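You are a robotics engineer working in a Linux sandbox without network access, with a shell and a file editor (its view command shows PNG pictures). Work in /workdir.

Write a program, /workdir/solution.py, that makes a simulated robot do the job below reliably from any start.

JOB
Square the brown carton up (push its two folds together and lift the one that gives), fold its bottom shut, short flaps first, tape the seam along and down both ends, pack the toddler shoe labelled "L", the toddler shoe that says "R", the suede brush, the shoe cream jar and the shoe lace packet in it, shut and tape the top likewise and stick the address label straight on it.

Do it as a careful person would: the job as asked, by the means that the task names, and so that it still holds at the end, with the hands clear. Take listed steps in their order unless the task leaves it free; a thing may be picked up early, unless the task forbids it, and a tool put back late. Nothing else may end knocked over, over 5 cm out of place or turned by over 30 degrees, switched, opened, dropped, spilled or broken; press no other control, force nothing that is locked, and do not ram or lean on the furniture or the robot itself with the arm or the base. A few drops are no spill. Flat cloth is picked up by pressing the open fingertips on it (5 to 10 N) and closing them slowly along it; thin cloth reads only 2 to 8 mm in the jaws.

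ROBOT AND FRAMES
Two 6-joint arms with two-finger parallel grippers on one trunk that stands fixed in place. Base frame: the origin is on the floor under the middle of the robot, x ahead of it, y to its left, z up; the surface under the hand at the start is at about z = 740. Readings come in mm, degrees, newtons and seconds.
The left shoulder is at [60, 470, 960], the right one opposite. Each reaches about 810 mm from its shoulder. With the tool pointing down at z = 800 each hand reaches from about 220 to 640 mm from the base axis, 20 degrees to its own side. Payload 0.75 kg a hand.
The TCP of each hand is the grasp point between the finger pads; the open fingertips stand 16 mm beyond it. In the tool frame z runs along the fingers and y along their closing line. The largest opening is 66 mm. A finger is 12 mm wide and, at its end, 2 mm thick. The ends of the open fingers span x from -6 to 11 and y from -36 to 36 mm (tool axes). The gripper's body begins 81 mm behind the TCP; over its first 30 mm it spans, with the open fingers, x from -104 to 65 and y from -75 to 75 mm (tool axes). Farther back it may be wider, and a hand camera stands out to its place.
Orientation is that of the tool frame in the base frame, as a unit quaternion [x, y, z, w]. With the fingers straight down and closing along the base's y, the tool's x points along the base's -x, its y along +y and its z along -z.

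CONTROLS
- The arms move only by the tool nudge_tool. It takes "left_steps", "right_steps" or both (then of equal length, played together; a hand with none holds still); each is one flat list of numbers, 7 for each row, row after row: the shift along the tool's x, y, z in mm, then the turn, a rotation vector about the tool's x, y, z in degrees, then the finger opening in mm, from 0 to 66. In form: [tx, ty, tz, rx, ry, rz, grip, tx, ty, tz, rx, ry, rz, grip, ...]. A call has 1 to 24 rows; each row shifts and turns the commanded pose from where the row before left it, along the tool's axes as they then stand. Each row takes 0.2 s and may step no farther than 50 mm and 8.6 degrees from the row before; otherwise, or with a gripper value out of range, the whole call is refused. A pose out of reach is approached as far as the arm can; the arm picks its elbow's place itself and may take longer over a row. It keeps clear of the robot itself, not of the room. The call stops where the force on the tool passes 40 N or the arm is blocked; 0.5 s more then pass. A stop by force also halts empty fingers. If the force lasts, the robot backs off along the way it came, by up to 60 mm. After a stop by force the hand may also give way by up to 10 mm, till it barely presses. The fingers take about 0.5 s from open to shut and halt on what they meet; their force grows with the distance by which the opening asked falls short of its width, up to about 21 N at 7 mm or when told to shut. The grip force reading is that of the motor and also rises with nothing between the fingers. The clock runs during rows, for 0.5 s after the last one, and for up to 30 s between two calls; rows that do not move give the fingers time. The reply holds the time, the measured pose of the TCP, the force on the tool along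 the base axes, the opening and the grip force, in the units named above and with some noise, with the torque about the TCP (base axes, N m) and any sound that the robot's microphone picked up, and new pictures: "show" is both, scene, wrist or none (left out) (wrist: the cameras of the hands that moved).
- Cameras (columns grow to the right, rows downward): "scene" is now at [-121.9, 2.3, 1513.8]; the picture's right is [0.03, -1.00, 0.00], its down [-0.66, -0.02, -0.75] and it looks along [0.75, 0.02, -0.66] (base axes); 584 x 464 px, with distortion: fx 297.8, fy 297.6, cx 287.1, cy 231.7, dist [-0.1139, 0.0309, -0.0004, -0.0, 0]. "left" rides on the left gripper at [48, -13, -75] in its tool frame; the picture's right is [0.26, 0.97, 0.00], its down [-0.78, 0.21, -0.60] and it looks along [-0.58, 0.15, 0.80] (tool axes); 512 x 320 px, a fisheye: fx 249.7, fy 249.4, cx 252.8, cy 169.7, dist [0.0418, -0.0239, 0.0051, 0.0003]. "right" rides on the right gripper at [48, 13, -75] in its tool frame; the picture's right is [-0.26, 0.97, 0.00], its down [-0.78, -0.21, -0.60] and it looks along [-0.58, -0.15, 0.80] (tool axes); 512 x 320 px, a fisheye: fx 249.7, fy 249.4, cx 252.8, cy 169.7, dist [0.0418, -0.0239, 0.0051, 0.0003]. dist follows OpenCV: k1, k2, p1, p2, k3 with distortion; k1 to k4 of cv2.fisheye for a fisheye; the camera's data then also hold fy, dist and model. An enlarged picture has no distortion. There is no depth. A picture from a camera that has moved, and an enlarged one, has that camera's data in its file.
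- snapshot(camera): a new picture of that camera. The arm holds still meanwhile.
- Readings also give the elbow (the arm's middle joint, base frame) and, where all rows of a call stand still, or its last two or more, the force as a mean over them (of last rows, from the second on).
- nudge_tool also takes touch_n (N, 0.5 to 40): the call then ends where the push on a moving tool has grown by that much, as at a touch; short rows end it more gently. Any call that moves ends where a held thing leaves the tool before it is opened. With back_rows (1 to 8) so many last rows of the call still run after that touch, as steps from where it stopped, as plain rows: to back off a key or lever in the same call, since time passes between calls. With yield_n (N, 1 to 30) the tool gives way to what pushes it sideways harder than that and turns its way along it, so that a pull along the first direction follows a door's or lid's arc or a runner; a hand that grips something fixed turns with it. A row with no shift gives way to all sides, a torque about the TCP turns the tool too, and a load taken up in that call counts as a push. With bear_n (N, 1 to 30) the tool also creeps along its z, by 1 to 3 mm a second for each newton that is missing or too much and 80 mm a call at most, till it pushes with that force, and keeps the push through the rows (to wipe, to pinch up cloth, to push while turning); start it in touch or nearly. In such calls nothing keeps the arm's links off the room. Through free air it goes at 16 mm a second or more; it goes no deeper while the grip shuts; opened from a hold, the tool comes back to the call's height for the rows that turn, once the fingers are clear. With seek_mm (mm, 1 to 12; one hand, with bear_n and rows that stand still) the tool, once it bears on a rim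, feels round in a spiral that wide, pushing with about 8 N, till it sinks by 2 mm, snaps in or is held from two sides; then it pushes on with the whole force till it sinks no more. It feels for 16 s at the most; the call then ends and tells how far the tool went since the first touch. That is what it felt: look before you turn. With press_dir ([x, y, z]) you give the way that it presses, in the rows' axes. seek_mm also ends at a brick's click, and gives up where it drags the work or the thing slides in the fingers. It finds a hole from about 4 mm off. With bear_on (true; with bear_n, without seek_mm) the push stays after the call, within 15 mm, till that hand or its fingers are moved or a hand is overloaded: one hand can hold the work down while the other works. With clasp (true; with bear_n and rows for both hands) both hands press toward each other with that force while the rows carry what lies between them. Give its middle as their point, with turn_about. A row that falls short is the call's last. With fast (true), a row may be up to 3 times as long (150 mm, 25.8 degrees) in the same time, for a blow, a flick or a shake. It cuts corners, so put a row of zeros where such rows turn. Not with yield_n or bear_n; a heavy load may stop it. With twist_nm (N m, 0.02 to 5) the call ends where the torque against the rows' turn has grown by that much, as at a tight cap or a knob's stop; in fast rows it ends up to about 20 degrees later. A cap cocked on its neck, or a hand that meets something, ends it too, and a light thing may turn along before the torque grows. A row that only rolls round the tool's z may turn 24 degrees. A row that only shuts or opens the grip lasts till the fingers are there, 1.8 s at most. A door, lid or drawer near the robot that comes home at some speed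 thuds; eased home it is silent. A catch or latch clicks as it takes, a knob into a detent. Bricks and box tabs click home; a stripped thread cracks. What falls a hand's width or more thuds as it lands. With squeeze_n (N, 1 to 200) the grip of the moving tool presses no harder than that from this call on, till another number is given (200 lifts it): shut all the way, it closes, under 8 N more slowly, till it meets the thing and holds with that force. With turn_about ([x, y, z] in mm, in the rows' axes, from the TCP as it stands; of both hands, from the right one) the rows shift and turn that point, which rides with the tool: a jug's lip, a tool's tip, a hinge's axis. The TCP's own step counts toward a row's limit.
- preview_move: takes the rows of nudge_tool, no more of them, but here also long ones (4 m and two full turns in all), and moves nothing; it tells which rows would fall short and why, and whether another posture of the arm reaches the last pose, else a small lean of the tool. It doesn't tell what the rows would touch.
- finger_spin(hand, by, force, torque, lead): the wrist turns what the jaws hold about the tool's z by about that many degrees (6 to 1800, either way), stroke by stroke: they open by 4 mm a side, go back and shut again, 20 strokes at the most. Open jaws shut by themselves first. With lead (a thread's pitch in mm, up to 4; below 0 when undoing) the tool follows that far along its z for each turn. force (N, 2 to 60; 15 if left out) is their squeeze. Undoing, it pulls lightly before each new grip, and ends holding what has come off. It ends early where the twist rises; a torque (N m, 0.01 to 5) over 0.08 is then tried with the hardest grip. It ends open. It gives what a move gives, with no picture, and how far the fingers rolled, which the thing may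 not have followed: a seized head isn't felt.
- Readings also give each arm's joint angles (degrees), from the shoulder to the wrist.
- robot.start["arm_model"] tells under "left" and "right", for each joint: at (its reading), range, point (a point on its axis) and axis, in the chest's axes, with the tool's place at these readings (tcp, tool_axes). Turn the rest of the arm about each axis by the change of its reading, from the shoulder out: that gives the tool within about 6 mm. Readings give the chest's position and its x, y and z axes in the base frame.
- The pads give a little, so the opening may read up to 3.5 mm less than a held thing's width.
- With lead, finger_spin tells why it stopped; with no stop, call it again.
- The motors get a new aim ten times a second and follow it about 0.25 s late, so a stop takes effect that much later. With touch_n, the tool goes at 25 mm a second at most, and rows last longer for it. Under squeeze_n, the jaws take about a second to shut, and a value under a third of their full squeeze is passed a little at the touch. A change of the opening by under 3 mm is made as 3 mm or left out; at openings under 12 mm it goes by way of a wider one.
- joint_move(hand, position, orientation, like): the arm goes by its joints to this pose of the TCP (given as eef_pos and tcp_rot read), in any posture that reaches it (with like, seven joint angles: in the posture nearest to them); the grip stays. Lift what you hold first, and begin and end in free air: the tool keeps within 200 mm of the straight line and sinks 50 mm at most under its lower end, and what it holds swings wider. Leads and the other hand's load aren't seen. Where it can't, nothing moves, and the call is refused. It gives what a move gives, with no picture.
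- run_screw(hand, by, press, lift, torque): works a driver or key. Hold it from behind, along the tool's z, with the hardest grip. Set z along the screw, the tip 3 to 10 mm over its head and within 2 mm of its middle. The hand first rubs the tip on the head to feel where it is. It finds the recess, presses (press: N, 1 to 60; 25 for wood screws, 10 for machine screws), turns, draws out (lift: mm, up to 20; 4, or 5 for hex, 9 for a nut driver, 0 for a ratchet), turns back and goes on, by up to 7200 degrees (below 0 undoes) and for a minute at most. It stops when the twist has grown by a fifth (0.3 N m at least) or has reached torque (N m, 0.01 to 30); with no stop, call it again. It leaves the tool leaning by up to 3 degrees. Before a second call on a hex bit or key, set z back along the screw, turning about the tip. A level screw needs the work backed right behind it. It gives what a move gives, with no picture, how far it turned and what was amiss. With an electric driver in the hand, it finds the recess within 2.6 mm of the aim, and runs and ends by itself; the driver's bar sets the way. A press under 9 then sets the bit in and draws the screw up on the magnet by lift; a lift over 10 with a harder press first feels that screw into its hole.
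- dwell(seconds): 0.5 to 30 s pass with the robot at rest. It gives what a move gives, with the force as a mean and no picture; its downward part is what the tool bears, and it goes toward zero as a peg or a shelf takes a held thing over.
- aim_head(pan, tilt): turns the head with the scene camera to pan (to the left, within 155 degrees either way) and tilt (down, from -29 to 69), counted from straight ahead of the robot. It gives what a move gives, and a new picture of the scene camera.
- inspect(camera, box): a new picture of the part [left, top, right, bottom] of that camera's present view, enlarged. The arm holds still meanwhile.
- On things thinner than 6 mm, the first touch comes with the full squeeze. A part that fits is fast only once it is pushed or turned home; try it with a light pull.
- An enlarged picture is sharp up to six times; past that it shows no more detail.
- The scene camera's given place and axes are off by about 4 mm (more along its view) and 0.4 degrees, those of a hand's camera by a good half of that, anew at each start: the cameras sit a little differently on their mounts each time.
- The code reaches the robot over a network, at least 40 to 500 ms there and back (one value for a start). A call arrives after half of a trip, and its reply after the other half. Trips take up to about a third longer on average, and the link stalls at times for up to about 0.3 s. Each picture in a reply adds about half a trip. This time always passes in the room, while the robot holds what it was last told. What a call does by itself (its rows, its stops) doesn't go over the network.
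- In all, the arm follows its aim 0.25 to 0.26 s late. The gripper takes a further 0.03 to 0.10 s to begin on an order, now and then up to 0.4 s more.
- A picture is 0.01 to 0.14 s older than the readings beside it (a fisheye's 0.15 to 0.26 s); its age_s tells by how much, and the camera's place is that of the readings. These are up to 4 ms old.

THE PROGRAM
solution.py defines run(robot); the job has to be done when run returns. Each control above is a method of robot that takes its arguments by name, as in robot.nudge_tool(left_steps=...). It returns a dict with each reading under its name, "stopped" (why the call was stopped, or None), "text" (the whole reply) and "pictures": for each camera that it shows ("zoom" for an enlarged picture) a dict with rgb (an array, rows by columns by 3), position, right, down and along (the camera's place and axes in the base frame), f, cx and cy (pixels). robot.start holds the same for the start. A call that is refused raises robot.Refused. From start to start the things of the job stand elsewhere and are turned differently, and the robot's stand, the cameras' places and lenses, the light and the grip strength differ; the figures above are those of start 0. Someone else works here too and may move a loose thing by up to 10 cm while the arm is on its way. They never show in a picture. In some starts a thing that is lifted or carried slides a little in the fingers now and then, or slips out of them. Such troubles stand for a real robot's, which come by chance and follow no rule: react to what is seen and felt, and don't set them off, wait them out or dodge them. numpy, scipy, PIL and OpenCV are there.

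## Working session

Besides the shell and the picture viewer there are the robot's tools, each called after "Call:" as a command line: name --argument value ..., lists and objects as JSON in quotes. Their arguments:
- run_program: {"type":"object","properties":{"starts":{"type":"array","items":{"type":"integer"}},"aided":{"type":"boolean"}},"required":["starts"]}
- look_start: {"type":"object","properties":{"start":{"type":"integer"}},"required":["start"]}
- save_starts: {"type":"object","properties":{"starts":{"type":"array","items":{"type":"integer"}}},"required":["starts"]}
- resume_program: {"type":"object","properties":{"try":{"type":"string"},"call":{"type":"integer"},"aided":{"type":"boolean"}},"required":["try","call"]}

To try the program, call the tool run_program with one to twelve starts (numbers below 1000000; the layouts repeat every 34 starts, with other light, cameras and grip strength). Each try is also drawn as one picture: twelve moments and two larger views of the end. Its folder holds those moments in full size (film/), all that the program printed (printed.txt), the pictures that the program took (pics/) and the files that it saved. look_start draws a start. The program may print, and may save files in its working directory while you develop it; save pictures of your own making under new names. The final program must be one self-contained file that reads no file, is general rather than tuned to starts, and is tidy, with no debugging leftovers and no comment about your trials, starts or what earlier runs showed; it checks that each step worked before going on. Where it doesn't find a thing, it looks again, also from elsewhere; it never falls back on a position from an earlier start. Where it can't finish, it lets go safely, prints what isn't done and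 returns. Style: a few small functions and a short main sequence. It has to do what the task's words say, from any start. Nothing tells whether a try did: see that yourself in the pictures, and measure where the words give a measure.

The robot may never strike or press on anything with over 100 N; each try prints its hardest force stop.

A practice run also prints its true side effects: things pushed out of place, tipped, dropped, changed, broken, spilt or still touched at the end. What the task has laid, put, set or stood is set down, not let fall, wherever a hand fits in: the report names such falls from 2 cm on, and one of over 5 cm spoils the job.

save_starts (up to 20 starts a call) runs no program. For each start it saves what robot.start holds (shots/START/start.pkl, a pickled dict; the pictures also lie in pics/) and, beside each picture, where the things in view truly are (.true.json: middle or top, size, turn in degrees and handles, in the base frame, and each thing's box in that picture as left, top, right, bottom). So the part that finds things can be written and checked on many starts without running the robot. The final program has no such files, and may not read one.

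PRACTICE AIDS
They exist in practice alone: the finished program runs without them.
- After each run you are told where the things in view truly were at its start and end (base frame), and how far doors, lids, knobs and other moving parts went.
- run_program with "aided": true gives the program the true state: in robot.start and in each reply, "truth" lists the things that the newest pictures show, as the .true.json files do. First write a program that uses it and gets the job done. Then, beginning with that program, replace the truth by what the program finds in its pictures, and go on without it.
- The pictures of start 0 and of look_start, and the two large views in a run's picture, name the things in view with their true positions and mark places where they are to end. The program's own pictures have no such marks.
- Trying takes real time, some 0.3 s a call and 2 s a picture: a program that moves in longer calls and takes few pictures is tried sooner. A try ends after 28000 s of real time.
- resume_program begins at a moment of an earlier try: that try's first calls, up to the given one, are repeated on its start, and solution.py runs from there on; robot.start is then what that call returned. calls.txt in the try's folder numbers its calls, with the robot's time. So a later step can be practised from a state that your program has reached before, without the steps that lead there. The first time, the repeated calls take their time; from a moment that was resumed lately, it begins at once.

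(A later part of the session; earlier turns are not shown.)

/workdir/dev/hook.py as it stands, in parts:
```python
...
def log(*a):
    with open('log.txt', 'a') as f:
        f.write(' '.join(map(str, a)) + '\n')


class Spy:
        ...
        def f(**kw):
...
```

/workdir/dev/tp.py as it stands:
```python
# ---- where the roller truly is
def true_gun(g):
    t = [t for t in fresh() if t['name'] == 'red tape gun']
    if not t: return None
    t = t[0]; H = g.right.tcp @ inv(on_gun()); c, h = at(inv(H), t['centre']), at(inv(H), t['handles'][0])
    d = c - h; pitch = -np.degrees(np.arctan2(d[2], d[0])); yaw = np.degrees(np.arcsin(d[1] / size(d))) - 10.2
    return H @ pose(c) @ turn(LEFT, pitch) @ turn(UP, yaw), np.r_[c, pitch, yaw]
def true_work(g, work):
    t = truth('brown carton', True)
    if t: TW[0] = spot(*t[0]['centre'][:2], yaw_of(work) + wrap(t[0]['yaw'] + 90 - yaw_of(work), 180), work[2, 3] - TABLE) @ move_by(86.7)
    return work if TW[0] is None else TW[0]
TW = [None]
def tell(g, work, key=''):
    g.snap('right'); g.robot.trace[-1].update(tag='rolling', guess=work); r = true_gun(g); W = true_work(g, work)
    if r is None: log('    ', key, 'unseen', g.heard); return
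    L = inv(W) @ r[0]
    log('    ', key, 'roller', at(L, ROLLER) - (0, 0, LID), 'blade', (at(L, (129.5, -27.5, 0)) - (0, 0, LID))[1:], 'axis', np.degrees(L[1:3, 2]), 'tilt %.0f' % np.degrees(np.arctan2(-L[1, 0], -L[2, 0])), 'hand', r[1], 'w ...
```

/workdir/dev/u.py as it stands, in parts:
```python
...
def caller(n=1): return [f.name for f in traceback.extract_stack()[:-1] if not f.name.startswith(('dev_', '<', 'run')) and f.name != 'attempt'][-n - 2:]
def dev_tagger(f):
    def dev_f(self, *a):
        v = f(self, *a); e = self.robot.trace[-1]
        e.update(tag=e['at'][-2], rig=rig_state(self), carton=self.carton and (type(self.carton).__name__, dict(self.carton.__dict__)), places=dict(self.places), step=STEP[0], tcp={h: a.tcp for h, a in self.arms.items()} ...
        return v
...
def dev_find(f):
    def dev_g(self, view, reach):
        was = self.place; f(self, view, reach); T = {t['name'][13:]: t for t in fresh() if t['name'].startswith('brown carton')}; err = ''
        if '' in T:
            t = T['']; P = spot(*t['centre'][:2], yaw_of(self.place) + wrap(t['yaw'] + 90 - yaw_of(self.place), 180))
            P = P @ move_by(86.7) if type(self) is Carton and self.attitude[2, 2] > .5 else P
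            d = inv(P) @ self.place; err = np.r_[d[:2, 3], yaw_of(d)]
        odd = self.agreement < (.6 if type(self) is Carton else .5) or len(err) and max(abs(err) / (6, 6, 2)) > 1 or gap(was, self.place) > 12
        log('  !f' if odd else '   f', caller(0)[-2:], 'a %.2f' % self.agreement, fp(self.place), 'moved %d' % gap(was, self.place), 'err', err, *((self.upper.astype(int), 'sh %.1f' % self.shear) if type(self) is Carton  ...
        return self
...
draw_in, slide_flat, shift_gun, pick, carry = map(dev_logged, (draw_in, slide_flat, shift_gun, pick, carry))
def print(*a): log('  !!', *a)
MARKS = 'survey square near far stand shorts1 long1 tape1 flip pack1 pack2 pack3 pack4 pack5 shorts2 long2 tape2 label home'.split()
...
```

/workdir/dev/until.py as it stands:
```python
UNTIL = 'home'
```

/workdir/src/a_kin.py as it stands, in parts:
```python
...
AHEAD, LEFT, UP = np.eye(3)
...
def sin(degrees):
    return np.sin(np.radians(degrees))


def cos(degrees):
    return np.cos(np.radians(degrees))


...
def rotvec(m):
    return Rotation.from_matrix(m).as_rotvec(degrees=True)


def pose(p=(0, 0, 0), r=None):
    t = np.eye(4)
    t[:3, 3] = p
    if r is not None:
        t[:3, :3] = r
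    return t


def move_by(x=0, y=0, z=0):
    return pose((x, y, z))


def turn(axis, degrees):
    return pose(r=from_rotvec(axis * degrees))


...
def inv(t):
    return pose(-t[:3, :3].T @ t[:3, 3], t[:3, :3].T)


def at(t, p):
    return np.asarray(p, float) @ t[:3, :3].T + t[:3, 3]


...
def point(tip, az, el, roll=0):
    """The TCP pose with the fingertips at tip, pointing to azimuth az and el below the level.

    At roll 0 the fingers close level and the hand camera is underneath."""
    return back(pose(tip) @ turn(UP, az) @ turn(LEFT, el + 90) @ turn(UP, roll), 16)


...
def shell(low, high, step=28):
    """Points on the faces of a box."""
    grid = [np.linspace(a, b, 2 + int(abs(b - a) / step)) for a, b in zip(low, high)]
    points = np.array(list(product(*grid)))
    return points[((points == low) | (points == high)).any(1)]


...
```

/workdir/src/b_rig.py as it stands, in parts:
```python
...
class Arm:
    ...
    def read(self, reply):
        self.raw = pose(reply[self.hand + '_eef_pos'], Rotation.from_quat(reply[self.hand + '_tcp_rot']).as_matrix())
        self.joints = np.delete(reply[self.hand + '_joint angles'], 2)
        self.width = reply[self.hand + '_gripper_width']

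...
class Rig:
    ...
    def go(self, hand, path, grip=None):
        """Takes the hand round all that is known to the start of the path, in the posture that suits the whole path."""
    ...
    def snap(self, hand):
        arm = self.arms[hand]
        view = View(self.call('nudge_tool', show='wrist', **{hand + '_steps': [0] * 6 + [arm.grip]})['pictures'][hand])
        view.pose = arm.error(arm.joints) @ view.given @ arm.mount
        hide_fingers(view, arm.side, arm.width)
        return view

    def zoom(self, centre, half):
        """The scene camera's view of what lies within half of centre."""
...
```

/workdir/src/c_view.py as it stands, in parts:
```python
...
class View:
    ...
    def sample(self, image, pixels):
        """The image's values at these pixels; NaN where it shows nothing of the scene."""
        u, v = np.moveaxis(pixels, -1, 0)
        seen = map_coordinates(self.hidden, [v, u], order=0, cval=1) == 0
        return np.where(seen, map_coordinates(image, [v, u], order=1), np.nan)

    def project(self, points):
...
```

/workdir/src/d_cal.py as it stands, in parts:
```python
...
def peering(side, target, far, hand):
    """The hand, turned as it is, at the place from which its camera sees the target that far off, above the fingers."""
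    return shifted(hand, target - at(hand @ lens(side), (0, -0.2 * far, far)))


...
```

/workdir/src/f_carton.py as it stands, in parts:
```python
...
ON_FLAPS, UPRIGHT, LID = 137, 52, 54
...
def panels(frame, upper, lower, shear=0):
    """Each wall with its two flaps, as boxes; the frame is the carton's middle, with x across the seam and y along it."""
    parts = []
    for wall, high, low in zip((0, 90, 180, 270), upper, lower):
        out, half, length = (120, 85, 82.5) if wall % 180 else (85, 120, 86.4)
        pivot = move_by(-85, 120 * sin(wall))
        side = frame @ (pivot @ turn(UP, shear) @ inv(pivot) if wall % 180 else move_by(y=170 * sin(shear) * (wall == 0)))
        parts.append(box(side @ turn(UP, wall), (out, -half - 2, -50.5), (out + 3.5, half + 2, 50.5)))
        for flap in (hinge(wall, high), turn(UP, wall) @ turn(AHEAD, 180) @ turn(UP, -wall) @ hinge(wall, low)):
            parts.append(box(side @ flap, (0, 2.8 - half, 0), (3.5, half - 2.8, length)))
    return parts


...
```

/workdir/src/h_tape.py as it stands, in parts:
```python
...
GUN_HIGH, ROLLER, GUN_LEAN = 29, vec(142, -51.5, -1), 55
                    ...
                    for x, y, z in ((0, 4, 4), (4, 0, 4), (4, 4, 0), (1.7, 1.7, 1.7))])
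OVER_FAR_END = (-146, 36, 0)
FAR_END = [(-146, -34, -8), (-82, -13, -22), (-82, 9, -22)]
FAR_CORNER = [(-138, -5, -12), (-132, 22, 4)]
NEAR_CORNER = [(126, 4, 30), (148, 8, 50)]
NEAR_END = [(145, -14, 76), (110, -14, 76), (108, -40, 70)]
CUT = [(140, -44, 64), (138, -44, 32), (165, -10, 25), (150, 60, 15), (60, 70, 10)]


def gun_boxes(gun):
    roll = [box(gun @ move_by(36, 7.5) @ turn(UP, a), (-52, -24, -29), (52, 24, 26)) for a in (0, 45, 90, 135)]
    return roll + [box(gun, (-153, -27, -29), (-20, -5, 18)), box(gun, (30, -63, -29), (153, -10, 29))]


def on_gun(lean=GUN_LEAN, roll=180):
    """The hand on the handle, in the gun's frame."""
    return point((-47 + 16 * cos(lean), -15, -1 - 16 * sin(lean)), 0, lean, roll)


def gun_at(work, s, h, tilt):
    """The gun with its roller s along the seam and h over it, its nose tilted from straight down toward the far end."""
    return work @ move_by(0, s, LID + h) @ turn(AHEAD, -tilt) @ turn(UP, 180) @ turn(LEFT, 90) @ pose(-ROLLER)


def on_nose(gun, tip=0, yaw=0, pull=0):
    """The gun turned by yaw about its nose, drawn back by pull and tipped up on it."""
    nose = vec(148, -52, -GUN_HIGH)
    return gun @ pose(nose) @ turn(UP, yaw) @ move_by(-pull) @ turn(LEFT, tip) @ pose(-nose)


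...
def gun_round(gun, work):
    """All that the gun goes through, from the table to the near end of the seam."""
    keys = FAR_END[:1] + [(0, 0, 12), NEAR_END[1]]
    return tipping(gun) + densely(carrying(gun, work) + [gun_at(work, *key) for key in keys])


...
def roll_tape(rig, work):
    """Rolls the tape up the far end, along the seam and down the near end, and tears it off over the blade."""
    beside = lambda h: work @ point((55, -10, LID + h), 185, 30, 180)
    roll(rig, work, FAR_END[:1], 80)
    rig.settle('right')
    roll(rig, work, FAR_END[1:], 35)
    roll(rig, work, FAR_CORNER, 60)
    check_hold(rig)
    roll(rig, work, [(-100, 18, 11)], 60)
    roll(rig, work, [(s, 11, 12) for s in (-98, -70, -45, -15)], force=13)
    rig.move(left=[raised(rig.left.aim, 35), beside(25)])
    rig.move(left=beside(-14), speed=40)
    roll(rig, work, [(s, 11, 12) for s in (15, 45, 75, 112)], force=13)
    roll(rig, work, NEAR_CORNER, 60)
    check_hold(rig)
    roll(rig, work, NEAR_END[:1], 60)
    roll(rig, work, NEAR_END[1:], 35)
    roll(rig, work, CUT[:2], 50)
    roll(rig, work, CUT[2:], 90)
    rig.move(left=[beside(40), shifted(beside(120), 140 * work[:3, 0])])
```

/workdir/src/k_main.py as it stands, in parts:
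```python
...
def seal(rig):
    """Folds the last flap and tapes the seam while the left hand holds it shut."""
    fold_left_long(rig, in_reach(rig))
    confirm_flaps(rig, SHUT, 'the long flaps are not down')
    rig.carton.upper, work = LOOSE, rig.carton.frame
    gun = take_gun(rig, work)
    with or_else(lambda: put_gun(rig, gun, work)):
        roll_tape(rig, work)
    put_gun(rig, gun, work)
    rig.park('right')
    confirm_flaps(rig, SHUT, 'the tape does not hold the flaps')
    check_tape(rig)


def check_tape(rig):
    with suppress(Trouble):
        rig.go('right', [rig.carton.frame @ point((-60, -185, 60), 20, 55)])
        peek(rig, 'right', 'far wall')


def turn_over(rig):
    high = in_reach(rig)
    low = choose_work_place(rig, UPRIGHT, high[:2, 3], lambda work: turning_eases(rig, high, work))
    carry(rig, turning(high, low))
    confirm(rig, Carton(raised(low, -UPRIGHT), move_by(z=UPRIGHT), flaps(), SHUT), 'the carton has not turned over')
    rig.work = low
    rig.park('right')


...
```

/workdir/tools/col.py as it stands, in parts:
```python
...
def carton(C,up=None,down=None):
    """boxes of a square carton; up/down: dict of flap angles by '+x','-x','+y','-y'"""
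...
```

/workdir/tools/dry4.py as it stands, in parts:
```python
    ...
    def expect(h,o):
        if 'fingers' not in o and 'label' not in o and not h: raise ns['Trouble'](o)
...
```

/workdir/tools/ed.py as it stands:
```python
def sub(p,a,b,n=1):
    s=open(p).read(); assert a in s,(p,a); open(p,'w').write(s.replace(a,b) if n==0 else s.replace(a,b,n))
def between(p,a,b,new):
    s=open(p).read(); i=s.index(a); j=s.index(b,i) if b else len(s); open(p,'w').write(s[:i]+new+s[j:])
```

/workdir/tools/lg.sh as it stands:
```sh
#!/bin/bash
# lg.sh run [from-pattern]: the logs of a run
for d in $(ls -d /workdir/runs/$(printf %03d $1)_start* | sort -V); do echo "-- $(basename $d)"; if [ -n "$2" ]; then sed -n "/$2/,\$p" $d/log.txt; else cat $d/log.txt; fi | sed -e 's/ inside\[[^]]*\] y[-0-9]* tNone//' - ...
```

```bash
cd /workdir && python3 - <<'E'
exec(open('tools/ed.py').read())
p='src/f_carton.py'
sub(p,'''        pivot = move_by(-85, 120 * sin(wall))
        side = frame @ (pivot @ turn(UP, shear) @ inv(pivot) if wall % 180 else move_by(y=170 * sin(shear) * (wall == 0)))
''','''        pivot = move_by(y=120 * sin(wall))
        side = frame @ (pivot @ turn(UP, shear) @ inv(pivot) if wall % 180 else move_by(y=85 * sin(shear) * cos(wall)))
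''')
p='src/h_tape.py'
between(p,'OVER_FAR_END = ','def gun_boxes','''OVER_FAR_END = (-146, 36, 0)
FAR_END = [(-146, -33, -8, 2), (-104, -21, -16, 5), (-76, 15, -24, 7)]
FAR_CORNER = [(-138, -3, -12), (-132, 24, 4)]
NEAR_CORNER = [(126, 4, 30, 2), (148, 8, 50)]
NEAR_END = [(145, -19, 76), (113, -19, 76, 7), (111, -24, 74, 7)]
CUT = [(140, -32, 62), (138, -34, 32), (168, -5, 25), (160, 70, 15), (60, 70, 10)]


''')
between(p,'def gun_at','def on_nose','''def gun_at(work, s, h, tilt, t=0):
    """The gun with its roller s along the seam, h over it and t beside it, its nose tilted from straight down toward the far end."""
    return work @ move_by(t, s, LID + h) @ turn(AHEAD, -tilt) @ turn(UP, 180) @ turn(LEFT, 90) @ pose(-ROLLER)


''')
sub(p,"keys = FAR_END[:1] + [(0, 0, 12), NEAR_END[1]]","keys = [FAR_END[0], (-105, -25, -22), (0, 0, 12), NEAR_END[1]]")
sub(p,"[(-100, 18, 11)], 60","[(-106, 19, 11)], 60")
sub(p,"[(s, 11, 12) for s in (-98, -70, -45, -15)]","[(s, 11, 12, 4) for s in (-105, -75, -45, -15)]")
sub(p,"[(s, 11, 12) for s in (15, 45, 75, 112)]","[(s, 11, 12, 4) for s in (15, 45, 75, 110)]")
open(p,'a').write('''

def tape_tints(view, face, stations):
    """How much more orange the middle of a face is than its sides, at these stations along it."""
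    rgb = cv2.GaussianBlur(view.rgb, (0, 0), 0.8) + np.float32(10)
    tint = np.log(rgb[..., 0] ** 2 / (rgb[..., 1] * rgb[..., 2]))
    patch = lambda s, t: np.median(view.sample(tint, view.project(at(face, shell((t - 6, s - 3, 0), (t + 6, s + 3, 0), 3)))))
    return [min(patch(s, t) for t in (-9, 9)) - np.fmin(patch(s, -42), patch(s, 42)) for s in stations]


def tape_on(rig):
    """The tints of the tape down the near end, along the seam and down the far end."""
    lid = rig.carton.frame @ move_by(z=LID)
    near, far = (lid @ turn(UP, a) @ move_by(y=123.5) @ turn(AHEAD, -90) for a in (0, 180))
    view = rig.zoom(lid[:3, 3], 170)
    tints = tape_tints(view, near, (12, 30)) + tape_tints(view, lid, range(108, -109, -18))
    rig.go('right', [peering(-1, at(far, (0, 20, 0)), 160, lid @ point((0, 0, 0), 25, 50, -90))], grip=66)
    return np.array(tints + tape_tints(rig.snap('right'), far, (12, 30)))
''')
between('src/k_main.py','def check_tape','def turn_over','')
sub('src/k_main.py','    check_tape(rig)\n','''    expect(not (tape_on(rig) < 0.1).any(), 'a part of the seam is without tape')
''')
sub('dev/u.py',"            d = inv(P) @ self.place","            d = inv(P @ move_by(y=85 * sin(getattr(self, 'shear', 0)))) @ self.place")
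sub('dev/u.py',"e.update(tag=e['at'][-2],","e.update(tag=caller(0)[-1],")
sub('dev/u.py',"def print(*a)",'''def dev_roll(rig, work, keys, *a, f=roll, **k):
    rig.heard = ''; f(rig, work, keys, *a, **k); HEARD.append(rig.heard.replace('rip', 'r').replace('snap', 'S').replace(', ', '') + ('(%.0f)' % rig.right.width) * (rig.right.width > 22.9))
def dev_hold(rig, f=check_hold):
    gun = f(rig); d = on_gun() @ inv(rig.hold); HEARD.append('[%d %d %d %d]' % (*(at(d, (-45, -15, 0)) + (45, 15, 0))[::2], *rotvec(d[:3, :3])[1:])); return gun
def dev_let(rig, f=let_gun_go): f(rig); log('   ~', ' | '.join(HEARD)); HEARD.clear()
def dev_tape(rig, f=tape_on): t = f(rig); log('   ~ tints', *(100 * t).round()); return t
HEARD = []
roll, check_hold, let_gun_go, tape_on = dev_roll, dev_hold, dev_let, dev_tape
def print(*a)''')
sub('dev/tp.py',"@ move_by(86.7)\n","@ move_by(86.7, 85 * sin(g.carton.shear))\n")
E
python3 tools/mk.py u.py,until.py
```

```text
(no output)
```

Call:
run_program --starts '[12,6,17,0]' --aided true

```text
start 12: the program ran to its end; ended at 1122 s after 579 calls; force stops 0; side effects: none; picture: runs/082_start12/film.png
truly, at the start (base frame, mm): brown carton middle [441.0, 100.0, 742.0], turned -90.0 degrees; toddler shoe middle [371.0, 385.0, 762.0], turned 0.0 degrees; brown carton inside top [396.0, 100.0, 828.0], turned -90.0 degrees; toddler shoe middle [669.0, 396.0, 762.0], turned -71.0 degrees; suede brush middle [504.0, 267.0, 754.0], turned -34.0 degrees; shoe cream jar middle [558.0, 453.0, 759.0], turned -73.0 degrees; shoe lace packet middle [606.0, 263.0, 751.0], turned -88.0 degrees; address label middle [511.0, -450.0, 815.0], turned -90.0 degrees; brown carton back bottom flap middle [347.0, -70.0, 752.0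], turned to 0.0 degrees (shut 90.0, open 0.0); brown carton back wall middle [441.0, -70.0, 752.0], turned to 178.0 degrees (shut 90.0, open 0.0); brown carton front bottom flap middle [347.0, 100.0, 742.0], turned to 0.0 degrees (shut 90.0, open 0.0); brown carton back top flap middle [535.0, -70.0, 752.0], turned to 0.0 degrees (shut 90.0, open 0.0); brown carton left bottom flap middle [351.0, 135.0, 749.0], turned to 0.0 degrees (shut 90.0, open 0.0); brown carton left wall middle [441.0, 135.0, 749.0], turned to 2.0 degrees (shut 90.0, open 0.0); red tape gun middle [455.0, -298.0, 769.0], turned 5.0 degrees; brown carton front top flap middle [535.0, 100.0, 742.0], turned to 0.0 degrees (shut 90.0, open 0.0)
truly, at the end (base frame, mm): brown carton middle [283.0, -72.0, 792.0], turned 144.0 degrees; shoe cream jar middle [292.0, 27.0, 766.0], turned -98.0 degrees; address label middle [324.0, -46.0, 845.0], turned -126.0 degrees; label feeder middle [537.0, -450.0, 777.0], turned -90.0 degrees; red tape gun middle [461.0, -314.0, 769.0], turned 5.0 degrees
truly, parts that move: brown carton back bottom flap turns from 90 (shut) to 0 (open) degrees: 0 at the start, -2.5 to 90.3 on the way, 90 at the end; brown carton back wall turns from 90 (shut) to 0 (open) degrees: 178 at the start, 88.5 to 178 on the way, 92.3 at the end; brown carton front bottom flap turns from 90 (shut) to 0 (open) degrees: 0 at the start, -2.1 to 90.3 on the way, 90 at the end; brown carton back top flap turns from 90 (shut) to 0 (open) degrees: 0 at the start, -0.3 to 90.3 on the way, 90.1 at the end; brown carton left bottom flap turns from 90 (shut) to 0 (open) degrees: 0 at the start, 0 to 118.1 on the way, 89.7 at the end; brown carton left wall turns from 90 (shut) to 0 (open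) degrees: 2 at the start, 2 to 91.5 on the way, 87.7 at the end; brown carton front top flap turns from 90 (shut) to 0 (open) degrees: 0 at the start, -2.9 to 90.3 on the way, 90.2 at the end; brown carton left top flap turns from 90 (shut) to 0 (open) degrees: 0 at the start, 0 to 121.2 on the way, 90 at the end

start 6: the program ran to its end; ended at 609 s after 351 calls; force stops 2, the hardest at 45 N; side effects: none; picture: runs/082_start6/film.png
truly, at the start (base frame, mm): brown carton middle [395.0, 34.0, 742.0], turned -105.0 degrees; toddler shoe middle [336.0, 232.0, 762.0], turned -6.0 degrees; brown carton inside top [352.0, 46.0, 828.0], turned -105.0 degrees; toddler shoe middle [511.0, 263.0, 762.0], turned 8.0 degrees; suede brush middle [564.0, 72.0, 754.0], turned 70.0 degrees; shoe cream jar middle [409.0, 382.0, 759.0], turned -106.0 degrees; shoe lace packet middle [690.0, 264.0, 751.0], turned 150.0 degrees; address label middle [557.0, -560.0, 815.0], turned -104.0 degrees; brown carton back bottom flap middle [261.0, -106.0, 752.0], turned to 0.0 degrees (shut 90.0, open 0.0); brown carton left bottom flap middle [317.0, 91.0, 749.0], turned to 0.0 degrees (shut 90.0, open 0.0); brown carton left wall middle [404.0, 68.0, 749.0], turned to 2.0 degrees (shut 90.0, open 0.0); brown carton back wall middle [352.0, -130.0, 752.0], turned to 178.0 degrees (shut 90.0, open 0.0); brown carton front bottom flap middle [304.0, 58.0, 742.0], turned to 0.0 degrees (shut 90.0, open 0.0); brown carton left top flap middle [491.0, 45.0, 749.0], turned to 0.0 degrees (shut 90.0, open 0.0); brown carton back top flap middle [442.0, -154.0, 752.0], turned to 0.0 degrees (shut 90.0, open 0.0); brown carton front top flap middle [486.0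, 11.0, 742.0], turned to 0.0 degrees (shut 90.0, open 0.0)
truly, at the end (base frame, mm): brown carton middle [348.0, -93.0, 792.0], turned 154.0 degrees; toddler shoe middle [411.0, -65.0, 769.0], turned -22.0 degrees; brown carton inside top [386.0, -16.0, 748.0], turned 154.0 degrees; toddler shoe middle [443.0, -1.0, 769.0], turned -24.0 degrees; suede brush middle [564.0, 72.0, 754.0], turned 70.0 degrees; shoe cream jar middle [317.0, -27.0, 766.0], turned -124.0 degrees; shoe lace packet middle [690.0, 264.0, 751.0], turned 150.0 degrees; address label middle [557.0, -560.0, 815.0], turned -104.0 degrees; fan grille middle [398.0, 708.0, 752.0], turned -90.0 degrees; red tape gun middle [458.0, -297.0, 769.0], turned -8.0 degrees; timer knob middle [483.0, 658.0, 750.0], turned -140.0 degrees; label feeder middle [582.0, -567.0, 777.0], turned -104.0 degrees; shoe nozzle middle [534.0, 731.0, 789.0], turned -82.0 degrees; brown carton front top flap middle [348.0, -93.0, 886.0], turned to 0.9 degrees (shut 90.0, open 0.0)
truly, parts that move: brown carton back bottom flap turns from 90 (shut) to 0 (open) degrees: 0 at the start, -2.5 to 90.3 on the way, 90.1 at the end; brown carton left bottom flap turns from 90 (shut) to 0 (open) degrees: 0 at the start, 0 to 118.9 on the way, 89.8 at the end; brown carton left wall turns from 90 (shut) to 0 (open) degrees: 2 at the start, 2 to 98 on the way, 87.7 at the end; brown carton back wall turns from 90 (shut) to 0 (open) degrees: 178 at the start, 82 to 178 on the way, 92.3 at the end; brown carton front bottom flap turns from 90 (shut) to 0 (open) degrees: 0 at the start, -1.7 to 90.3 on the way, 90.1 at the end; brown carton left top flap turns from 90 (shut) to 0 (open) degrees: 0 at the start, 0 to 0 on the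 way, 0 at the end; brown carton back top flap turns from 90 (shut) to 0 (open) degrees: 0 at the start, -0.4 to 2.9 on the way, 1.4 at the end; brown carton front top flap turns from 90 (shut) to 0 (open) degrees: 0 at the start, -2.7 to 4 on the way, 0.9 at the end

start 17: the program ran to its end; ended at 792 s after 396 calls; force stops 0; side effects: none; picture: runs/082_start17/film.png
truly, at the start (base frame, mm): brown carton middle [487.0, 167.0, 742.0], turned -83.0 degrees; toddler shoe middle [471.0, 487.0, 762.0], turned -13.0 degrees; brown carton inside top [442.0, 162.0, 828.0], turned -83.0 degrees; toddler shoe middle [789.0, 499.0, 762.0], turned -165.0 degrees; suede brush middle [712.0, 225.0, 754.0], turned -114.0 degrees; shoe cream jar middle [647.0, 489.0, 759.0], turned 27.0 degrees; shoe lace packet middle [510.0, 348.0, 751.0], turned -4.0 degrees; address label middle [565.0, -377.0, 815.0], turned -82.0 degrees; brown carton back bottom flap middle [415.0, -13.0, 752.0], turned to 0.0 degrees (shut 90.0, open 0.0); brown carton back wall middle [508.0, -1.0, 752.0], turned to 178.0 degrees (shut 90.0, open 0.0); brown carton front bottom flap middle [393.0, 155.0, 742.0], turned to 0.0 degrees (shut 90.0, open 0.0); brown carton left bottom flap middle [393.0, 191.0, 749.0], turned to 0.0 degrees (shut 90.0, open 0.0); brown carton back top flap middle [601.0, 11.0, 752.0], turned to 0.0 degrees (shut 90.0, open 0.0); brown carton left wall middle [482.0, 202.0, 749.0], turned to 2.0 degrees (shut 90.0, open 0.0); red tape gun middle [587.0, -212.0, 769.0], turned -2.0 degrees; brown carton left top flap middle [571.0, 213.0, 749.0], turned to 0.0 degrees (shut 90.0, open 0.0)
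truly, at the end (base frame, mm): brown carton middle [339.0, -96.0, 876.0], turned -21.0 degrees; toddler shoe middle [471.0, 487.0, 762.0], turned -13.0 degrees; brown carton inside top [370.0, -15.0, 921.0], turned -21.0 degrees; toddler shoe middle [789.0, 499.0, 762.0], turned -165.0 degrees; suede brush middle [712.0, 225.0, 754.0], turned -114.0 degrees; shoe cream jar middle [647.0, 489.0, 759.0], turned 27.0 degrees; shoe lace packet middle [510.0, 348.0, 751.0], turned -4.0 degrees; address label middle [565.0, -377.0, 815.0], turned -82.0 degrees; label feeder middle [591.0, -373.0, 777.0], turned -82.0 degrees
truly, parts that move: brown carton back bottom flap turns from 90 (shut) to 0 (open) degrees: 0 at the start, -3 to 90.3 on the way, 90.2 at the end; brown carton back wall turns from 90 (shut) to 0 (open) degrees: 178 at the start, 88.2 to 178 on the way, 92.3 at the end; brown carton front bottom flap turns from 90 (shut) to 0 (open) degrees: 0 at the start, -2.5 to 90.3 on the way, 90.2 at the end; brown carton left bottom flap turns from 90 (shut) to 0 (open) degrees: 0 at the start, -1.3 to 115.7 on the way, 90 at the end; brown carton back top flap turns from 90 (shut) to 0 (open) degrees: 0 at the start, -1.1 to 2 on the way, -0.7 at the end; brown carton left wall turns from 90 (shut) to 0 (open) degrees: 2 at the start, 2 to 91.8 on the way, 87.7 at the end; brown carton left top flap turns from 90 (shut) to 0 (open) degrees: 0 at the start, 0 to 0 on the way, 0 at the end; brown carton front top flap turns from 90 (shut) to 0 (open) degrees: 0 at the start, -2.5 to 8 on the way, 0.3 at the end

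start 0: the program ran to its end; ended at 462 s after 220 calls; force stops 1, the hardest at 40 N; side effects: none; picture: runs/082_start0/film.png
truly, at the start (base frame, mm): toddler shoe middle [495.0, 393.0, 762.0], turned 10.0 degrees; brown carton inside top [416.0, 100.0, 828.0], turned -98.0 degrees; toddler shoe middle [397.0, 305.0, 762.0], turned -2.0 degrees; suede brush middle [623.0, 498.0, 754.0], turned 156.0 degrees; shoe cream jar middle [760.0, 372.0, 759.0], turned 80.0 degrees; shoe lace packet middle [566.0, 298.0, 751.0], turned -78.0 degrees; brown carton back bottom flap middle [344.0, -62.0, 752.0], turned to 0.0 degrees (shut 90.0, open 0.0); brown carton front bottom flap middle [367.0, 106.0, 742.0], turned to 0.0 degrees (shut 90.0, open 0.0); brown carton left bottom flap middle [375.0, 141.0, 749.0], turned to 0.0 degrees (shut 90.0, open 0.0); brown carton back wall middle [437.0, -74.0, 752.0], turned to 178.0 degrees (shut 90.0, open 0.0); brown carton left wall middle [464.0, 129.0, 749.0], turned to 2.0 degrees (shut 90.0, open 0.0); brown carton back top flap middle [530.0, -87.0, 752.0], turned to 0.0 degrees (shut 90.0, open 0.0); brown carton left top flap middle [554.0, 117.0, 749.0], turned to 0.0 degrees (shut 90.0, open 0.0); brown carton front top flap middle [553.0, 82.0, 742.0], turned to 0.0 degrees (shut 90.0, open 0.0)
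truly, at the end (base frame, mm): toddler shoe middle [495.0, 393.0, 762.0], turned 10.0 degrees; brown carton inside top [601.0, -246.0, 921.0], turned 38.0 degrees; toddler shoe middle [397.0, 305.0, 762.0], turned -2.0 degrees; suede brush middle [623.0, 498.0, 754.0], turned 156.0 degrees; shoe cream jar middle [760.0, 372.0, 759.0], turned 80.0 degrees; shoe lace packet middle [566.0, 298.0, 751.0], turned -78.0 degrees; address label middle [538.0, -491.0, 815.0], turned -86.0 degrees; brown carton left wall middle [507.0, -319.0, 876.0], turned to 87.7 degrees (shut 90.0, open 0.0); brown carton left bottom flap middle [542.0, -294.0, 923.0], turned to 90.0 degrees (shut 90.0, open 0.0); red tape gun middle [402.0, -289.0, 789.0], turned 64.0 degrees; brown carton left top flap middle [507.0, -319.0, 787.0], turned to 0.0 degrees (shut 90.0, open 0.0); label feeder middle [564.0, -489.0, 777.0], turned -86.0 degrees; brown carton front bottom flap middle [628.0, -281.0, 927.0], turned to 90.2 degrees (shut 90.0, open 0.0); brown carton back bottom flap middle [579.0, -208.0, 927.0], turned to 90.2 degrees (shut 90.0, open 0.0)
truly, parts that move: brown carton back bottom flap turns from 90 (shut) to 0 (open) degrees: 0 at the start, -3.3 to 90.3 on the way, 90.2 at the end; brown carton front bottom flap turns from 90 (shut) to 0 (open) degrees: 0 at the start, -1.7 to 90.3 on the way, 90.2 at the end; brown carton left bottom flap turns from 90 (shut) to 0 (open) degrees: 0 at the start, 0 to 121.1 on the way, 90 at the end; brown carton back wall turns from 90 (shut) to 0 (open) degrees: 178 at the start, 84.3 to 178 on the way, 92.3 at the end; brown carton left wall turns from 90 (shut) to 0 (open) degrees: 2 at the start, 2 to 95.7 on the way, 87.7 at the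 end; brown carton back top flap turns from 90 (shut) to 0 (open) degrees: 0 at the start, -0.6 to 2.5 on the way, 2.2 at the end; brown carton left top flap turns from 90 (shut) to 0 (open) degrees: 0 at the start, 0 to 0 on the way, 0 at the end; brown carton front top flap turns from 90 (shut) to 0 (open) degrees: 0 at the start, -2 to 3.8 on the way, 2.8 at the end
```

```bash
cd /workdir && cat > tools/l.sh <<'E'
#!/bin/bash
# l.sh run [pattern]: the odd lines of a run's logs
W=250 /workdir/tools/lg.sh "$@" | grep -v -E "^   [fn] |^     T |^== (survey|square|near|far|shorts|long|end)|!f \['(_run_code|survey)'|!f \[.*'confirm'\] a 0.[0-3]" | sed -e "s/[]['],*//g" -e 's/  */ /g' -e 's/Trouble while trying to //' -e 's/ call / /'
E
chmod +x tools/l.sh; sed -i 's/-e "s\/\[\]\[\x27\],\*\/\/g"/-e "s\/\\[\x27\/\/g; s\/\x27\\]\/\/g; s\/\x27, \x27\/:\/g"/' tools/l.sh; cat tools/l.sh; tools/l.sh 82
```

```text
#!/bin/bash
# l.sh run [pattern]: the odd lines of a run's logs
W=250 /workdir/tools/lg.sh "$@" | grep -v -E "^   [fn] |^     T |^== (survey|square|near|far|shorts|long|end)|!f \['(_run_code|survey)'|!f \[.*'confirm'\] a 0.[0-3]" | sed -e "s/\['//g; s/'\]//g; s/', '/:/g" -e 's/  */ /g' -e 's/Trouble while trying to //' -e 's/ call / /'
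-- 082_start0
 !f confirm_flaps:confirm a 0.85 (482 91 -16) moved 21 err [-0.9 -0.6 -0.3] [0 0 0 0] sh 0.2
 !f confirm_flaps:confirm a 0.92 (482 91 -16) moved 22 err [-0.7 -0.7 -0.3] [ 0 50 0 0] sh 0.2
== stand 94 t 190.6
 !f sink_shorts:unmoved a 0.47 (359 -9 65) moved 16 err [-9.4 17.1 2.9] [ 0 50 0 50] sh -6.1
 !f confirm_flaps:confirm a 0.58 (364 -12 61) moved 9 err [-1.8 3.8 0.9] [ 0 68 0 75] sh -2.9
 > shift_gun (504 -298 17) (512 -255 1)
 ~ 
 !n shift_gun gun (512 -255 1) moved 43 err [ 0.1 -2.6 0.2]
 #160 STOP seal:take_gun:lift_gun:move stopped in row 8 (right hand): the held thing left the tool; the commanded pose is now the measured one
 !! shut and tape the bottom: stopped in row 8 (right hand): the held thing left the tool; the commanded pose is now the measured one
 !f confirm_flaps:confirm a 0.56 (371 17 57) moved 4 err [-2.5 6. -0. ] [47 85 47 85] sh -3.9
 #206 STOP __exit__:or_else:put_gun:move stopped in row 3 (right hand): the force on the tool passed its limit at 40 N
 !! shut and tape the bottom: a place is out of reach of the right arm
 !! shut and tape the bottom: the carton is not to be seen as it should be
 !! shut and tape the bottom: the carton is not to be seen as it should be
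GAVE UP tape1
-- 082_start6
 > slide_flat (393 38 -15) (385 18 0)
 !f square_up:look_at_carton a 0.82 (386 23 -1) moved 16 err [-1.2 4.4 0.5]
== stand 96 t 167.4
 !f confirm_flaps:confirm a 0.58 (363 -11 57) moved 5 err [ 2.5 5.1 -0.2] [ 0 68 0 75] sh -3.5
 > shift_gun (439 -356 17) (455 -293 -7)
 ~ 
 !n shift_gun gun (455 -293 -7) moved 65 err [-3.6 1. 1.4]
 ~ [2 -1 -1 1] | | r(25) | | [5 0 -3 2] | | rrr | rrr | | [4 0 -4 0] | | r | | S | [5 0 -4 0]
 !f confirm_flaps:confirm a 0.59 (373 -16 59) moved 10 err [2.4 5.7 0.2] [47 85 47 85] sh -3.1
 ~ tints 74.0 66.0 77.0 75.0 76.0 74.0 72.0 71.0 71.0 70.0 68.0 66.0 61.0 59.0 58.0 73.0 79.0
== tape1 192 t 364.1
 > carry
 !f turn_over:confirm a 0.60 (379 -10 64) moved 7 err [2.1 3.6 0.3] [90 90 90 90] sh 2.1
== flip 210 t 401.6
 > pick shoe (511 267 9) 0
== pack1 229 t 431.1
 > pick other shoe (336 235 -9) 0
 !! pack the second thing: the other shoe is not where it was
 > pick other shoe (360 323 11) 0
== pack2 256 t 468.0
 > pick jar (409 386 -5) 0
== pack3 277 t 497.2
 > draw_in brush
 #290 STOP dev_g:draw_in:settle:move stopped in row 2 (left hand): the force on the tool passed its limit at 43 N
 !! pack the fourth thing: stopped in row 2 (left hand): the force on the tool passed its limit at 43 N
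 > draw_in brush
 #309 STOP dev_g:draw_in:settle:move stopped in row 2 (left hand): the force on the tool passed its limit at 45 N
 !! pack the fourth thing: stopped in row 2 (left hand): the force on the tool passed its limit at 45 N
 > draw_in brush
 #326 STOP dev_g:draw_in:go:swing stopped (left hand): the arm was blocked (hand on something outside); the commanded pose is now the measured one
 !! pack the fourth thing: stopped (left hand): the arm was blocked (hand on something outside); the commanded pose is now the measured one
 > draw_in brush
 #344 STOP choose_thing:dev_g:draw_in:move stopped in row 1 (left hand): the arm was blocked (hand on something outside); the commanded pose is now the measured one
 !! pack the fourth thing: stopped in row 1 (left hand): the arm was blocked (hand on something outside); the commanded pose is now the measured one
GAVE UP pack4
-- 082_start12
 !! square the carton up: the folds do not give
== stand 109 t 202.2
 ~ [6 -1 1 1] | | r(26) | | [11 0 2 2] | | rrr | rrr | | [10 2 2 0] | | r(23) | (23) | S | [13 1 8 0]
 ~ tints 73.0 72.0 71.0 69.0 66.0 63.0 62.0 62.0 58.0 56.0 54.0 51.0 50.0 49.0 41.0 97.0 88.0
== tape1 198 t 398.4
 > carry
== flip 216 t 436.0
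 > pick shoe (374 384 -3) -5
== pack1 243 t 477.8
 > pick other shoe (675 398 -67) 5
== pack2 267 t 515.2
 > pick brush (507 268 -32) 0
== pack3 294 t 555.5
 > pick packet (609 264 -89) 10
== pack4 318 t 592.6
 > pick jar (562 455 -13) 0
 in box [(' shoe', 35, -52, -23, 0), (' shoe', -30, -44, -23, 0), ('brush', -59, 67, -31, 0), ('m jar', -3, 50, -26, 0), ('acket', 54, 72, -34, 0)]
== pack5 345 t 632.1
 ~ [0 -1 0 1] | | r(26) | | [5 0 1 1] | | rrr | rrr | | [4 2 1 0] | | r(24) | (24) | S | [6 2 6 0]
 ~ tints 84.0 83.0 74.0 70.0 69.0 68.0 66.0 63.0 60.0 58.0 58.0 58.0 50.0 42.0 39.0 101.0 -3.0
 !! shut and tape the top: a part of the seam is without tape
 ~ [0 -1 0 1] | | r(26) | | [6 0 1 2] | | rrr | rrr | | [4 2 0 0] | | r(24) | (24) | S | [7 3 7 0]
 ~ tints 85.0 82.0 73.0 71.0 69.0 69.0 65.0 64.0 61.0 58.0 58.0 58.0 50.0 44.0 40.0 100.0 95.0
== tape2 499 t 981.9
 !! stick the label on: the label is not straight on the lid
 !! stick the label on: the label is not where it was
 !n take_stock gun (423 -315 6) moved 38 err [-37.6 1.9 1.2]
 !n take_stock gun (459 -312 4) moved 36 err [-1.6 1.9 -0.8]
 !! stick the label on: not to be found: label
 !n take_stock gun (422 -315 6) moved 39 err [-38. 2. 1.4]
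 !n take_stock gun (459 -312 4) moved 36 err [-1.3 1.7 -0.8]
 !! stick the label on: not to be found: label
GAVE UP label
-- 082_start17
 !f confirm_flaps:confirm a 0.88 (514 186 7) moved 20 err [-0.3 0.9 0.2] [ 0 50 0 0] sh -3.4
 !f confirm_flaps:confirm a 0.90 (513 186 7) moved 20 err [-0.7 0.6 0.2] [ 0 50 0 50] sh -3.3
== stand 94 t 165.5
 !f confirm_flaps:confirm a 0.62 (362 -20 64) moved 16 err [-0.1 3.3 0.2] [ 0 68 0 75] sh -2.9
 !f confirm_flaps:confirm a 0.77 (363 -20 64) moved 16 err [0. 2.3 0.1] [ 0 88 48 86] sh -2.6
 !n look_closely gun (586 -208 -2) moved 21 err [-0.8 3.2 0.5]
 > shift_gun (586 -208 -2) (506 -206 -2)
 ~ 
 !n shift_gun gun (506 -206 -2) moved 80 err [ 0.3 -0.6 0.5]
 ~ [0 0 0 0] | | r(25) | | [5 1 0 1] | | rrr | rrr | | [4 2 0 0] | | r(24) | (24) | S | [7 3 6 0]
 !f confirm_flaps:confirm a 0.56 (369 -14 66) moved 3 err [ 0.3 1.3 -0.5] [47 85 47 85] sh -2.4
 ~ tints 65.0 58.0 52.0 46.0 36.0 25.0 14.0 3.0 -5.0 -13.0 -19.0 -24.0 -27.0 -28.0 -27.0 42.0 42.0
 !! shut and tape the bottom: a part of the seam is without tape
 ~ [1 -1 0 1] | | r(26) | | [6 -1 -2 0] | | rrr | rrrr | | [5 0 -2 0] | | r(24) | (24) | S | [7 1 3 0]
 !f confirm_flaps:confirm a 0.55 (371 -14 67) moved 4 err [0.4 0.9 0.2] [47 85 47 85] sh -2.1
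 ~ tints 64.0 59.0 52.0 45.0 35.0 24.0 12.0 2.0 -6.0 -13.0 -19.0 -24.0 -27.0 -28.0 -27.0 44.0 44.0
 !! shut and tape the bottom: a part of the seam is without tape
 !f confirm_flaps:confirm a 0.74 (367 -15 68) moved 2 err [0. 6.3 0.8] [90 90 90 90] sh -3.4
 !f confirm_flaps:confirm a 0.74 (367 -15 68) moved 2 err [0. 6.3 0.8] [90 90 90 90] sh -3.4
 ~ [0 -1 0 1] | | r(26) | | [5 -1 -3 0] | | rrr | rrrr | | [4 0 -2 0] | | r(24) | (24) | S | [7 0 2 0]
 !f confirm_flaps:confirm a 0.57 (370 -16 68) moved 2 err [ 0.1 1.7 -0.1] [47 85 47 85] sh -2.6
 ~ tints 65.0 58.0 49.0 43.0 33.0 22.0 10.0 -0.0 -7.0 -14.0 -20.0 -24.0 -27.0 -28.0 -27.0 44.0 44.0
 !! shut and tape the bottom: a part of the seam is without tape
 ~ [0 0 0 1] | | r(26) | | [4 1 0 1] | | rrr | rrr | | [4 1 -1 0] | | r(23) | (23) | S | [7 2 7 0]
 !f confirm_flaps:confirm a 0.54 (372 -15 69) moved 6 err [ 0.3 0.5 -0. ] [47 85 47 85] sh -2.1
 ~ tints 64.0 59.0 49.0 42.0 32.0 21.0 10.0 -0.0 -6.0 -14.0 -19.0 -24.0 -27.0 -28.0 -27.0 44.0 44.0
 !! shut and tape the bottom: a part of the seam is without tape
GAVE UP tape1
```

```bash
cd /workdir; wc -l src/*.py dev/*.py tools/*.py | tail -80; ls runs | tail -8
```

```text
    10 dev/e14.py
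    22 dev/e15.py
    21 dev/e16.py
    15 dev/e2.py
    24 dev/e3.py
    16 dev/e4.py
    26 dev/e5.py
     8 dev/e6.py
    17 dev/e7.py
    18 dev/e8.py
    10 dev/e9.py
    93 dev/hook.py
    31 dev/j1.py
    50 dev/j2.py
    35 dev/j3.py
    21 dev/j4.py
    33 dev/j5.py
     4 dev/j6.py
     4 dev/j7.py
    35 dev/j8.py
     5 dev/k1.py
    14 dev/k2.py
   187 dev/kin.py
    23 dev/m.py
   187 dev/p1.py
   129 dev/p2.py
    30 dev/s1.py
   135 dev/t.py
    17 dev/tp.py
    65 dev/u.py
     1 dev/until.py
    15 dev/x1.py
    20 dev/x2.py
     4 dev/x3.py
    10 dev/x5.py
    23 dev/x6.py
     8 dev/x7.py
    16 tools/b.py
    34 tools/c1.py
    16 tools/c10.py
    26 tools/c11.py
    35 tools/c12.py
    22 tools/c2.py
    13 tools/c3.py
    18 tools/c4.py
    38 tools/c5.py
    28 tools/c6.py
    30 tools/c7.py
    21 tools/c8.py
    26 tools/c9.py
    58 tools/cal1.py
    68 tools/cal2.py
    70 tools/cal3.py
    21 tools/cal4.py
    49 tools/col.py
    26 tools/col2.py
    28 tools/colstat.py
     9 tools/crop.py
    62 tools/dry.py
    39 tools/dry2.py
    35 tools/dry3.py
    50 tools/dry4.py
    33 tools/ds.py
     4 tools/ed.py
     8 tools/gfit.py
     7 tools/gh.py
    14 tools/lay.py
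    11 tools/mk.py
    16 tools/mont.py
     8 tools/sh.py
    33 tools/stiff.py
    19 tools/stiff2.py
    25 tools/t.py
     6 tools/tr.py
    20 tools/tv.py
    32 tools/u.py
    25 tools/w.py
    24 tools/w2.py
    13 tools/w3.py
  4835 total
078_start6
079_start12
080_start12
081_start12
082_start0
082_start12
082_start17
082_start6
```

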